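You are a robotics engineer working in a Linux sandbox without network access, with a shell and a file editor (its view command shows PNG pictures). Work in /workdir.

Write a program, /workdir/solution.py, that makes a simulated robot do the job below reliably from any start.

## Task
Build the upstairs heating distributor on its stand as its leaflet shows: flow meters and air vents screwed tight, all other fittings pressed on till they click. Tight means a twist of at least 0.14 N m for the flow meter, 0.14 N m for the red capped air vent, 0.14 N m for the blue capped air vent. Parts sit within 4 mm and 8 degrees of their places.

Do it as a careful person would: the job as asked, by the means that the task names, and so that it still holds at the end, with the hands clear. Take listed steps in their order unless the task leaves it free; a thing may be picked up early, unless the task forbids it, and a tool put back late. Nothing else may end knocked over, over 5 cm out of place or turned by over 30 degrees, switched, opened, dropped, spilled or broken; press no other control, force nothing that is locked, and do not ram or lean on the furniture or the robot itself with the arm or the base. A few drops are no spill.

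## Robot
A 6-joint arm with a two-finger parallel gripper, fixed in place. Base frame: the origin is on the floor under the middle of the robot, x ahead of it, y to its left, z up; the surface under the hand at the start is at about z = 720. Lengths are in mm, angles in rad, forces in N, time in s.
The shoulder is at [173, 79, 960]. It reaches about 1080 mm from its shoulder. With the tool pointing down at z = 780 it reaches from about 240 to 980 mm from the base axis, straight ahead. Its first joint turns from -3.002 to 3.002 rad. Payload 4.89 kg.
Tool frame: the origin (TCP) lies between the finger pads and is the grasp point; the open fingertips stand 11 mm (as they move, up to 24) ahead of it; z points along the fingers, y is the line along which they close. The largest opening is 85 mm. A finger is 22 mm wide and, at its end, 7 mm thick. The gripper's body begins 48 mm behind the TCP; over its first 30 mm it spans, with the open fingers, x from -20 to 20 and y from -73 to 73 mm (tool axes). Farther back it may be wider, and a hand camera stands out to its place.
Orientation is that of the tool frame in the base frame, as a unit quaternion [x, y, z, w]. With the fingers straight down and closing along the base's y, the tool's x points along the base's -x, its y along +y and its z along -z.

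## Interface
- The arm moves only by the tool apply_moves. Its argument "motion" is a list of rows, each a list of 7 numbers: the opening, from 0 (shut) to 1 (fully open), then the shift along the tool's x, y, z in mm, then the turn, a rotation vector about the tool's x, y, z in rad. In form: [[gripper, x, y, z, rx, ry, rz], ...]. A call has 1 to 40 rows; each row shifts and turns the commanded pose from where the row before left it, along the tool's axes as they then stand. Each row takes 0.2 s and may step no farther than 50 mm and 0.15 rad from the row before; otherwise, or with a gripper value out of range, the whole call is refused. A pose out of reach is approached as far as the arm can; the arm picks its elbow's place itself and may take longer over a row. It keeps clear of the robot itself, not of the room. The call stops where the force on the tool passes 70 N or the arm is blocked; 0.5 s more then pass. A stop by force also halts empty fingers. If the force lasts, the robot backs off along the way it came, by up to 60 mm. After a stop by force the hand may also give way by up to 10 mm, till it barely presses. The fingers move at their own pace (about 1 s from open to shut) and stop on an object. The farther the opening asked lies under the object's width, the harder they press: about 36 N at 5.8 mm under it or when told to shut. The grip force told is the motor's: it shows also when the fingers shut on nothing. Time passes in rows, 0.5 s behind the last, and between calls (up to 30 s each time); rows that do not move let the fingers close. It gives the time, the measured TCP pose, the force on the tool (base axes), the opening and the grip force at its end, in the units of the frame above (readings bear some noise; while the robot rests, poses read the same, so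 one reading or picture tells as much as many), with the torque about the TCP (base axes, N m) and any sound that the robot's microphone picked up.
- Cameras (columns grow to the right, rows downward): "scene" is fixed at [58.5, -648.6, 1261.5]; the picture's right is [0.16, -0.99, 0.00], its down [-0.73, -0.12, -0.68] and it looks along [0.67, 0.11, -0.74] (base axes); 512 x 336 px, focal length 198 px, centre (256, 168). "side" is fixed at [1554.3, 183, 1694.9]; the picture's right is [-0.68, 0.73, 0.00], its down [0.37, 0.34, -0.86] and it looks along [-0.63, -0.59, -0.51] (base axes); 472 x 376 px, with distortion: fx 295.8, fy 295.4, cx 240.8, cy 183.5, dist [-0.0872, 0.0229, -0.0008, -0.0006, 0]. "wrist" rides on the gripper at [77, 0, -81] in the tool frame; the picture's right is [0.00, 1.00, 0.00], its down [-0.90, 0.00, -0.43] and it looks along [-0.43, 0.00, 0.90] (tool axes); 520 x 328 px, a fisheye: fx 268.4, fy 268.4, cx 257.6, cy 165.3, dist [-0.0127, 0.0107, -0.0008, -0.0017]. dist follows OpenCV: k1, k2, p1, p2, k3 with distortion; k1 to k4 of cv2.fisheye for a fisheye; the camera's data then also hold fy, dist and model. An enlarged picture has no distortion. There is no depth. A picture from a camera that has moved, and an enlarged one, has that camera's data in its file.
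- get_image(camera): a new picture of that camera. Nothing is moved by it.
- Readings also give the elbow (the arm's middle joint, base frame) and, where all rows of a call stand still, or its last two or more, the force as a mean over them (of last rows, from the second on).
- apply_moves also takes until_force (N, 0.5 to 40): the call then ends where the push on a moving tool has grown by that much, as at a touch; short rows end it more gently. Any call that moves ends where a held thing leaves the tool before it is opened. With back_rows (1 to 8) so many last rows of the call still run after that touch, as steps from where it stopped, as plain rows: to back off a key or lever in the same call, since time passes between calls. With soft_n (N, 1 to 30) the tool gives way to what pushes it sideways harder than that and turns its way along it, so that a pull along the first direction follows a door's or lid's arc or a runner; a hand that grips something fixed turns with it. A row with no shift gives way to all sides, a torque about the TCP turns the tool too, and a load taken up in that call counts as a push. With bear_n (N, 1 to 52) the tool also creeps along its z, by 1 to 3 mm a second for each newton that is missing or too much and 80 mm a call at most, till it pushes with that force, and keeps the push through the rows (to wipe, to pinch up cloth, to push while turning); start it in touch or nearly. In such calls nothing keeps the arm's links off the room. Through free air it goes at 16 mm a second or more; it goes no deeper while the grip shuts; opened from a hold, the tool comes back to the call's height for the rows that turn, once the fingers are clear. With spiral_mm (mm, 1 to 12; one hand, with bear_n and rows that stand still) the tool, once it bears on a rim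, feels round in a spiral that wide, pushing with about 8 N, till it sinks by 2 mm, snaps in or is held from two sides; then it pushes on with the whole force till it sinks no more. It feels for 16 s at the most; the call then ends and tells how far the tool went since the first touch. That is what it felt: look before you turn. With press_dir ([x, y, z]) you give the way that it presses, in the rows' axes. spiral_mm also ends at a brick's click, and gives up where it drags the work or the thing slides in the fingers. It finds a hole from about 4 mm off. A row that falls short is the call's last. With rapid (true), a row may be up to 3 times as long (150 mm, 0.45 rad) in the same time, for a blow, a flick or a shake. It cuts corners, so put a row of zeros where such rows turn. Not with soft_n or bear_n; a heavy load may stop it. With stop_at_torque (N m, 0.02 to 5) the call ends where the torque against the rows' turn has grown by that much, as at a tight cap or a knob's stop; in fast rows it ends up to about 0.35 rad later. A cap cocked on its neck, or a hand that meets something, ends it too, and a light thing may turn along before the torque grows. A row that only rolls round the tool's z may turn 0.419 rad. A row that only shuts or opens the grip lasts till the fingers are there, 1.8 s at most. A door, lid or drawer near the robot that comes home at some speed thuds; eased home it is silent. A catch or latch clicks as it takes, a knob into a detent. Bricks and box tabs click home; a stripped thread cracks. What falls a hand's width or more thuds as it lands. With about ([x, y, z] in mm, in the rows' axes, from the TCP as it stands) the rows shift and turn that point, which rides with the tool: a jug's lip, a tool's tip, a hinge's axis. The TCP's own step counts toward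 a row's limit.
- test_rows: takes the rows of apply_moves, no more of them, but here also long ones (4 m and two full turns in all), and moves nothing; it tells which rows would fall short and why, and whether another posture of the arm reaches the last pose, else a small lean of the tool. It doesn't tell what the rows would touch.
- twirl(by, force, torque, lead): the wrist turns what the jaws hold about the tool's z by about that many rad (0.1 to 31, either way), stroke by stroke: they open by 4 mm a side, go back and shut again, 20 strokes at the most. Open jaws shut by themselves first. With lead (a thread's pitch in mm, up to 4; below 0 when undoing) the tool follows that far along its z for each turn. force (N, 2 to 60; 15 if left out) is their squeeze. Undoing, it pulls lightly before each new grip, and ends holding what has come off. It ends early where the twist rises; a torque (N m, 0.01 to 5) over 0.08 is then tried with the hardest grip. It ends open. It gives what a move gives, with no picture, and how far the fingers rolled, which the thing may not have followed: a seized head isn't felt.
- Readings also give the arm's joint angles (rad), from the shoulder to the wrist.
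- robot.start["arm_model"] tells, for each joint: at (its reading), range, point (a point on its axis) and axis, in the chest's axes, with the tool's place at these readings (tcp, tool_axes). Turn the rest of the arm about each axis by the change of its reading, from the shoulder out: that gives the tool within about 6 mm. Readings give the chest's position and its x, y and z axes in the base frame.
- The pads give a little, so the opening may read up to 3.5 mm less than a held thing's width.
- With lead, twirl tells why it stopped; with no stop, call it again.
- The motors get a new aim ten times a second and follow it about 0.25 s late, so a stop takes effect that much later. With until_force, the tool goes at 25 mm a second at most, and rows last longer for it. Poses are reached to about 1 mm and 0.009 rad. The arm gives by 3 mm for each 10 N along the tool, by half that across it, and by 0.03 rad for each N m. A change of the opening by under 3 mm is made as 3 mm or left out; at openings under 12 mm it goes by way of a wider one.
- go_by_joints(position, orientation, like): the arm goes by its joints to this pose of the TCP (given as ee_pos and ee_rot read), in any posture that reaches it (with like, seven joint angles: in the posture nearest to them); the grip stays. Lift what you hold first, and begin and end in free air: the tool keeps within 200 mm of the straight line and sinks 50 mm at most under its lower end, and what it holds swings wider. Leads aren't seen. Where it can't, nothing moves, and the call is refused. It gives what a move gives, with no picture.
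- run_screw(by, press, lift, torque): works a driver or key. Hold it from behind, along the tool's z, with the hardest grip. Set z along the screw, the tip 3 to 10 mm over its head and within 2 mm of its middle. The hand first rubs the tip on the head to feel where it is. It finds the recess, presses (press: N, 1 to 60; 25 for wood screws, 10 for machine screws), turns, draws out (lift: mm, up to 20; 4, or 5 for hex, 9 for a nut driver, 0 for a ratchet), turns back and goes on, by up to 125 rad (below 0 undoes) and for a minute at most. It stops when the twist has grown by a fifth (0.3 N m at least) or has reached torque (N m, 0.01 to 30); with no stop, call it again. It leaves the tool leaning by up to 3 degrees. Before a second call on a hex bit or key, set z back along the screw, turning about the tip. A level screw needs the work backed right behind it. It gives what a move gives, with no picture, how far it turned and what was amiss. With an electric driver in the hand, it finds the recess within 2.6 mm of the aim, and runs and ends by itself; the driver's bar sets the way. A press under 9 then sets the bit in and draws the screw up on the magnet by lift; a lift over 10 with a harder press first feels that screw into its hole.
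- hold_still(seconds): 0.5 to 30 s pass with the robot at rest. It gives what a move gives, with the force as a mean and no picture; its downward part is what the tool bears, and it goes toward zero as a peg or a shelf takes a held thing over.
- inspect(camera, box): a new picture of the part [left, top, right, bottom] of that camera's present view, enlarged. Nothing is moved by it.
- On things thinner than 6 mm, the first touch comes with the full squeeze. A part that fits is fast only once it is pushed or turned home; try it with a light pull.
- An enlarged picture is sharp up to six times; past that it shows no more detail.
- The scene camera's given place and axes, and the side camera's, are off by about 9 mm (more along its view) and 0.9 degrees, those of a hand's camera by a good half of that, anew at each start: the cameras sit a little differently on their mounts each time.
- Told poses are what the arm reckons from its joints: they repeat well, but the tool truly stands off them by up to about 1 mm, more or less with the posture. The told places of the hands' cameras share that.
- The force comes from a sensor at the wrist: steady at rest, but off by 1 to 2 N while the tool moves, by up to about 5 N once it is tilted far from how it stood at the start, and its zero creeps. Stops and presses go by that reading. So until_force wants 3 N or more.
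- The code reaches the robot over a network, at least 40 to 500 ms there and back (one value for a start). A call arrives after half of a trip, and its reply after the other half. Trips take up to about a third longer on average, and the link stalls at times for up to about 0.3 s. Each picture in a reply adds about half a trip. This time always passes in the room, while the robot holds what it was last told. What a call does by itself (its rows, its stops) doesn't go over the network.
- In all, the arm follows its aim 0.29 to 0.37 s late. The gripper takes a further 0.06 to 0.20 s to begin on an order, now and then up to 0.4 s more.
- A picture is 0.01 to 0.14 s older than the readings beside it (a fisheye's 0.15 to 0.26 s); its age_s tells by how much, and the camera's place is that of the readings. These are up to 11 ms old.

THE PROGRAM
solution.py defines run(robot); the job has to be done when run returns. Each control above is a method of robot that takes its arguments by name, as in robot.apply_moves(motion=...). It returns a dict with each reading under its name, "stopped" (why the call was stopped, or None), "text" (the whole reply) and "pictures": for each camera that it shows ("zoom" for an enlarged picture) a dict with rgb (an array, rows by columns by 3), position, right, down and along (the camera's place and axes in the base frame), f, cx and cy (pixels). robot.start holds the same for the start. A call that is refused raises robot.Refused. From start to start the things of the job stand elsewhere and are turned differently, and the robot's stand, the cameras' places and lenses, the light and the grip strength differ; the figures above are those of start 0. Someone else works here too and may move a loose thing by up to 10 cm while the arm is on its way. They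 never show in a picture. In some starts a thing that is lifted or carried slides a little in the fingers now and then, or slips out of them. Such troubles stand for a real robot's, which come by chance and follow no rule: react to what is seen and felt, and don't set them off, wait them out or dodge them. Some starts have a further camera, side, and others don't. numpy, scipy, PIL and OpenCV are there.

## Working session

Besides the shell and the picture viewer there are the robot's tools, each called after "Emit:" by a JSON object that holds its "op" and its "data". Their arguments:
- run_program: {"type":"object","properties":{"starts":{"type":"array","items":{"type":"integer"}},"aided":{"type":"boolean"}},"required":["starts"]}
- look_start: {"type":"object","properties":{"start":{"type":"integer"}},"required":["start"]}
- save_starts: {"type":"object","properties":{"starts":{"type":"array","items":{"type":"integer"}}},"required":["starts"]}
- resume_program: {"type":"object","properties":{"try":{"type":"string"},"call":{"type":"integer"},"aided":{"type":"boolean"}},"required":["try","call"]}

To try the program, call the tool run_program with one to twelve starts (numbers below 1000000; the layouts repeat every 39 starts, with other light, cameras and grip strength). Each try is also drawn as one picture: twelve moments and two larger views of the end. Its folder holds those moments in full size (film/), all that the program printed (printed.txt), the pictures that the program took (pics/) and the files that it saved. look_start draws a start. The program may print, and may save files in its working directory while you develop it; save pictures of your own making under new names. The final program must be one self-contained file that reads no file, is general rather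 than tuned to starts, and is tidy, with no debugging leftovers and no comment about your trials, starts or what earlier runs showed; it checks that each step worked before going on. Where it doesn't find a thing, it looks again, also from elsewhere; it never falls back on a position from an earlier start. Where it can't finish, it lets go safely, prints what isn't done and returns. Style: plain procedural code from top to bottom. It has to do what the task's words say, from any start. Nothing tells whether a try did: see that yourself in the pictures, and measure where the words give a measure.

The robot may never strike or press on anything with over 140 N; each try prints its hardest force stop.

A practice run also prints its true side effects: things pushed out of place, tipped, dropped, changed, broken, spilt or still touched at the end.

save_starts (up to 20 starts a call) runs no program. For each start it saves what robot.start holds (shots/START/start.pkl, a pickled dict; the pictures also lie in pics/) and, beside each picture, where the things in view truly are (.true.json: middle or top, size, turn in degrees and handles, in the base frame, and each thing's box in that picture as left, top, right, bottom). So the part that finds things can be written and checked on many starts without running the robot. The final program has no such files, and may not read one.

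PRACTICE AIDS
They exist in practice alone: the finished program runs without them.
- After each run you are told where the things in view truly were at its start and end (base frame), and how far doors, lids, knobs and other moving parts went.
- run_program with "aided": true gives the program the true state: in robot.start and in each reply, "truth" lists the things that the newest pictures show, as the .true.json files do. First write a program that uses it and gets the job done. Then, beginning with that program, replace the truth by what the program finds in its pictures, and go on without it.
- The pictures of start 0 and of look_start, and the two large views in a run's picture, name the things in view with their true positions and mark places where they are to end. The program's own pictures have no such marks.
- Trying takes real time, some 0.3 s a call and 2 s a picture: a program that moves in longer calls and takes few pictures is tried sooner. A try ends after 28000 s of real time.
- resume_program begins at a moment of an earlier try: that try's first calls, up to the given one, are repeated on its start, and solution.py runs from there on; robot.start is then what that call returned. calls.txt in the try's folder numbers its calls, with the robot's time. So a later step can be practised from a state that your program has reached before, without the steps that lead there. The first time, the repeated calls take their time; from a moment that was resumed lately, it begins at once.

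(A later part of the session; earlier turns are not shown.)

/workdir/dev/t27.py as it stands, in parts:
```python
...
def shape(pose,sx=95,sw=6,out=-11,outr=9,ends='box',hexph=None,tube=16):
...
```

View /workdir/view/a.png

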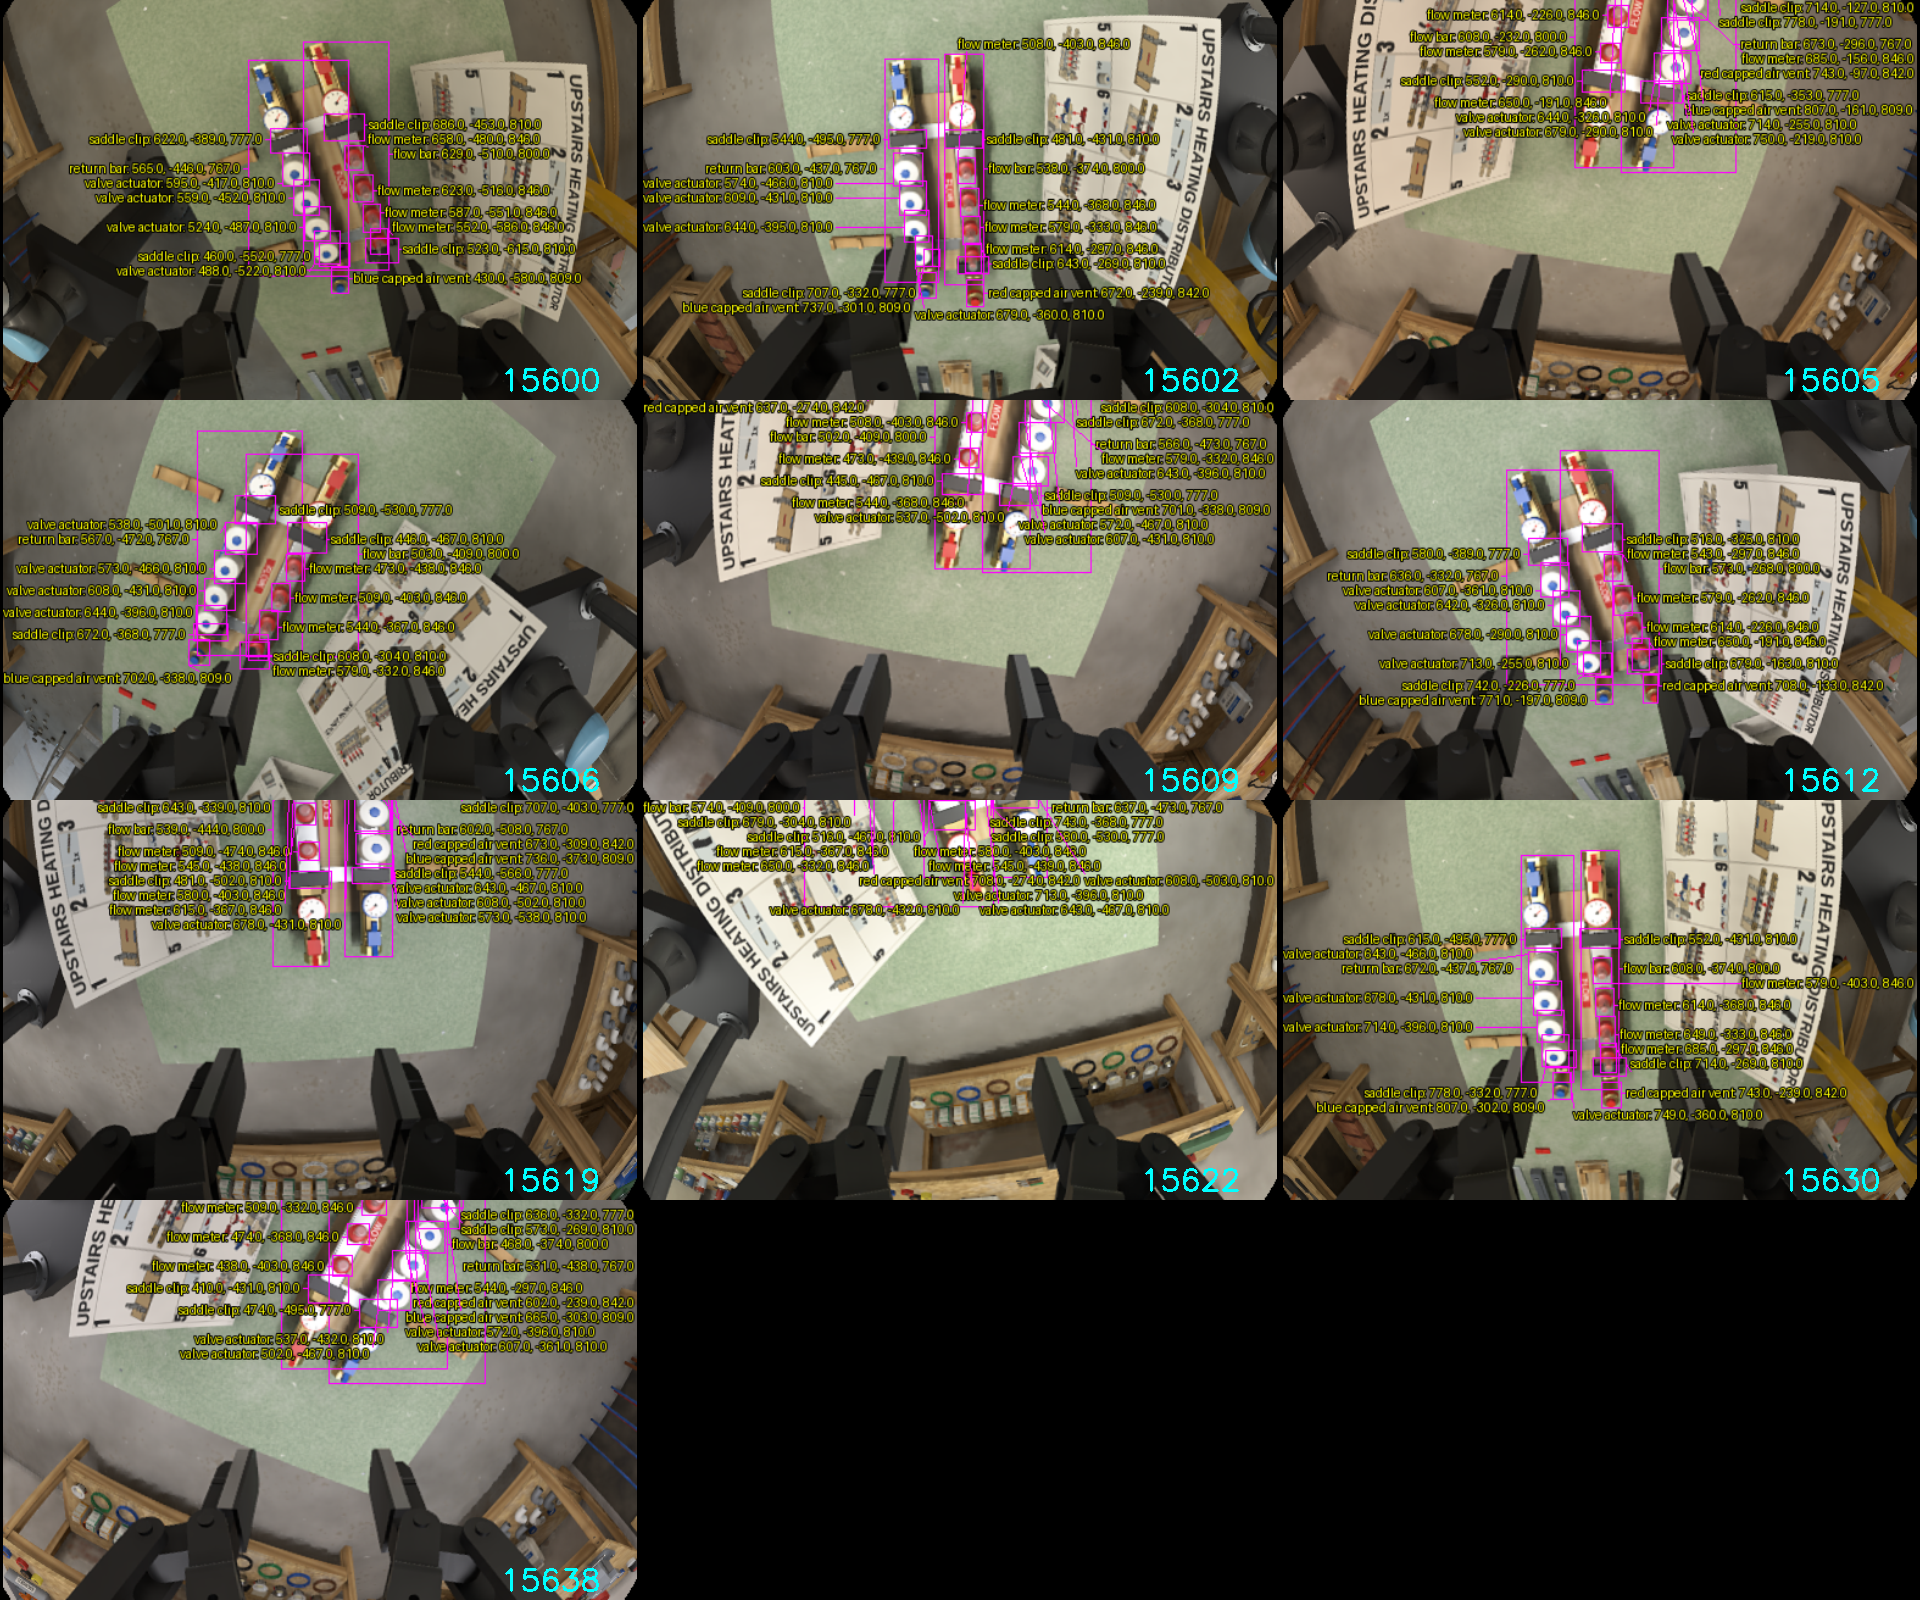

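```bash
cd /workdir && ls runs/051_start15606/film runs/051_start15622/film; ls runs/051_start15606/pics | tail -24; tail -32 runs/051_start15606/calls.txt; ls runs/051_start15622/pics | tail -8
```

```text
runs/051_start15606/film:
00_0s.png
01_41s.png
02_112s.png
03_162s.png
04_231s.png
05_327s.png
06_586s.png
07_936s.png
08_1321s.png
09_1569s.png
10_1842s.png
11_2110s.png

runs/051_start15622/film:
00_0s.png
01_60s.png
02_155s.png
03_252s.png
04_410s.png
05_642s.png
06_977s.png
07_1229s.png
08_1539s.png
09_1897s.png
10_2398s.png
11_2824s.png
597_zoom.json
597_zoom.png
599_zoom.json
599_zoom.png
609_zoom.json
609_zoom.png
611_zoom.json
611_zoom.png
628_zoom.json
628_zoom.png
630_zoom.json
630_zoom.png
640_zoom.json
640_zoom.png
642_zoom.json
642_zoom.png
654_zoom.json
654_zoom.png
656_zoom.json
656_zoom.png
669_zoom.json
669_zoom.png
671_zoom.json
671_zoom.png
595 2030.1 s apply_moves
596 2031.9 s apply_moves
597 2034.4 s apply_moves
598 2035.0 s inspect
599 2041.1 s apply_moves
600 2041.7 s inspect
601 2042.8 s apply_moves
602 2046.0 s apply_moves
603 2048.2 s apply_moves
604 2050.0 s apply_moves
605 2055.1 s apply_moves
606 2058.8 s apply_moves
607 2059.8 s apply_moves
608 2063.2 s apply_moves
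609 2065.4 s apply_moves
610 2067.2 s apply_moves
611 2073.8 s apply_moves
612 2074.4 s inspect
613 2076.7 s apply_moves
614 2077.3 s inspect
615 2078.4 s apply_moves
616 2081.7 s apply_moves
617 2084.0 s apply_moves
618 2085.8 s apply_moves
619 2092.0 s apply_moves
620 2094.5 s apply_moves
621 2099.8 s apply_moves
622 2100.8 s apply_moves
623 2104.4 s apply_moves
624 2106.4 s apply_moves
625 2108.2 s apply_moves
626 2110.4 s apply_moves
900_zoom.json
900_zoom.png
902_zoom.json
902_zoom.png
914_zoom.json
914_zoom.png
916_zoom.json
916_zoom.png
```

View /workdir/runs/051_start15606/film.png

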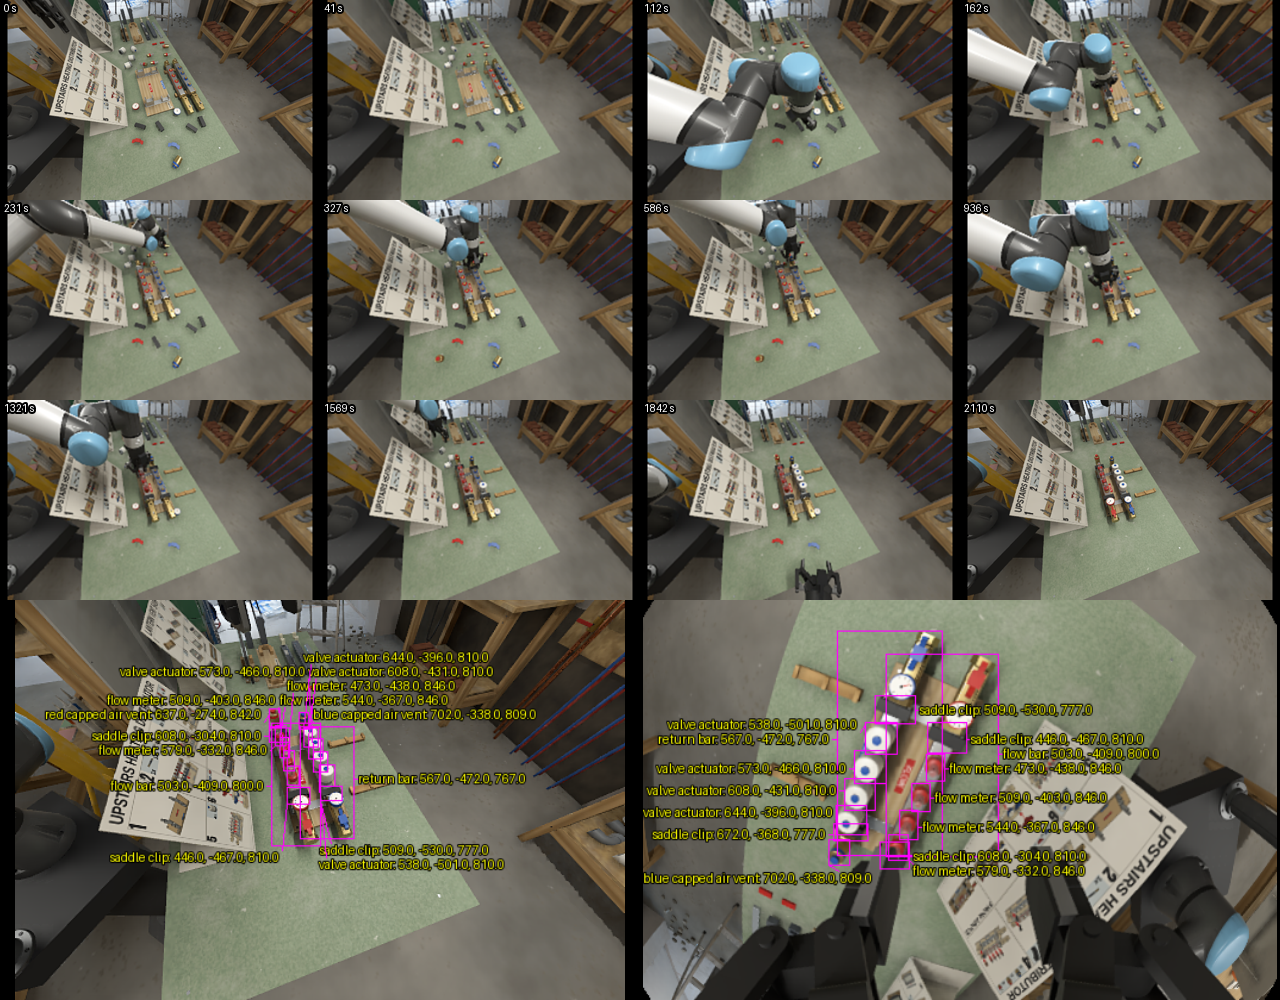

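View /workdir/runs/051_start15622/film.png

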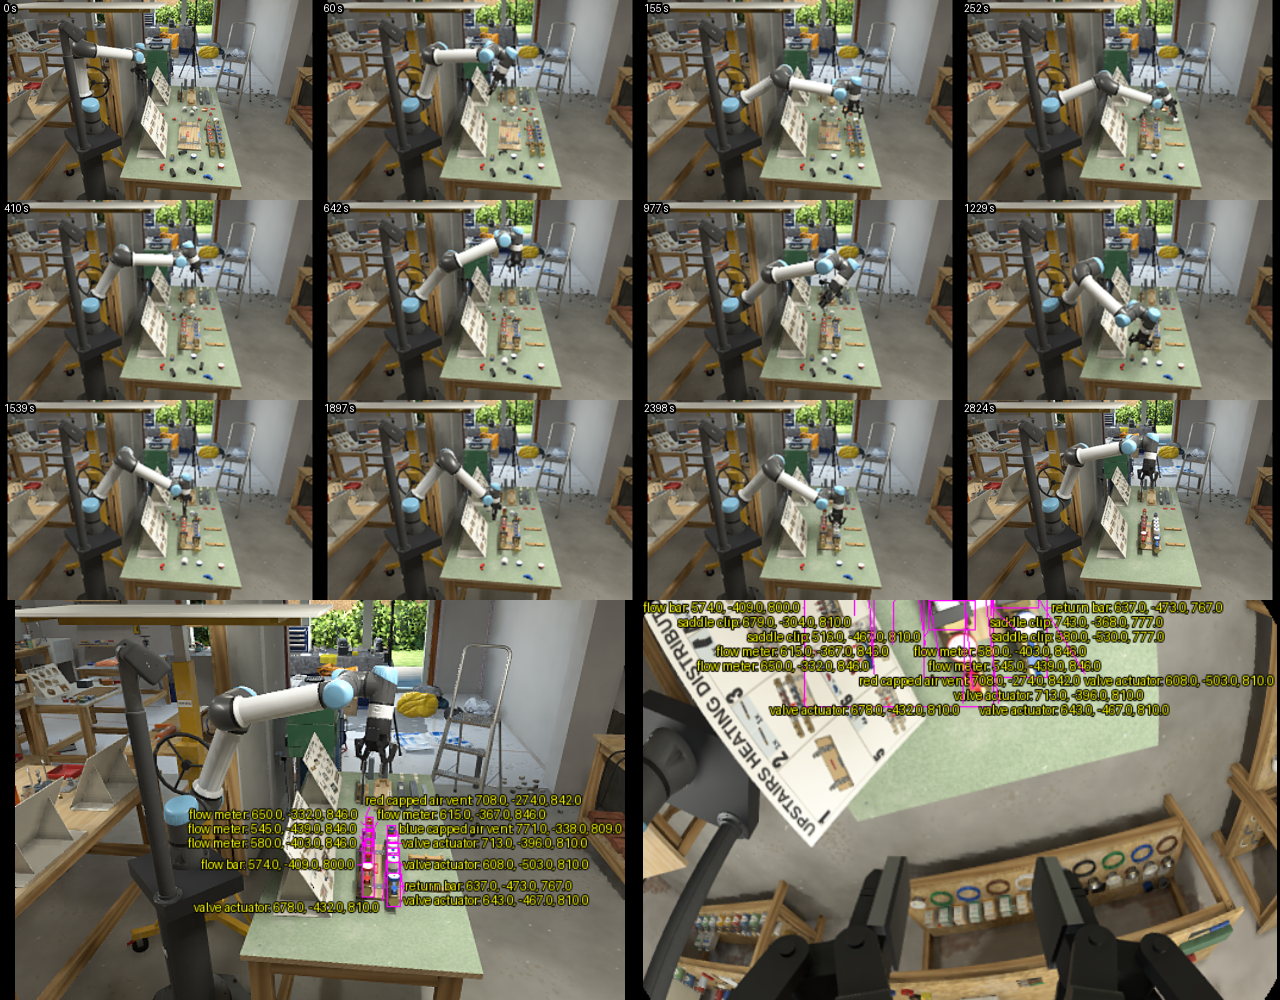

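```bash
cd /workdir && python - <<'E'
import cv2,numpy as np
a=cv2.imread('runs/051_start15622/film/11_2824s.png'); b=cv2.imread('runs/051_start15606/film/11_2110s.png')
def crop(im,x0,y0,x1,y1):
    h,w=im.shape[:2]; return cv2.resize(im[int(y0*h):int(y1*h),int(x0*w):int(x1*w)],(700,700),interpolation=cv2.INTER_CUBIC)
cv2.imwrite('view/a.png',np.hstack([crop(a,.50,.50,.70,.80),crop(b,.39,.26,.65,.66)]))
E
cmp solution.py dev/final_051.py && echo final in place
```

```text
final in place
```

View /workdir/view/a.png

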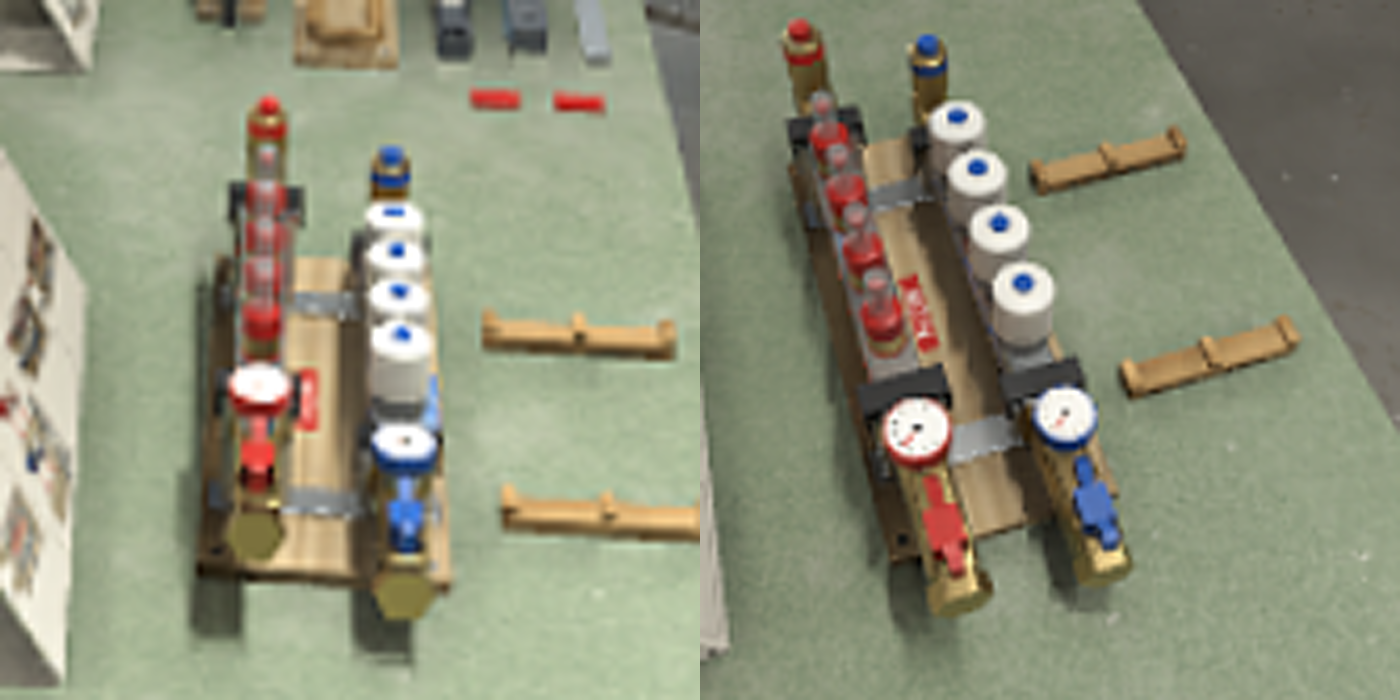

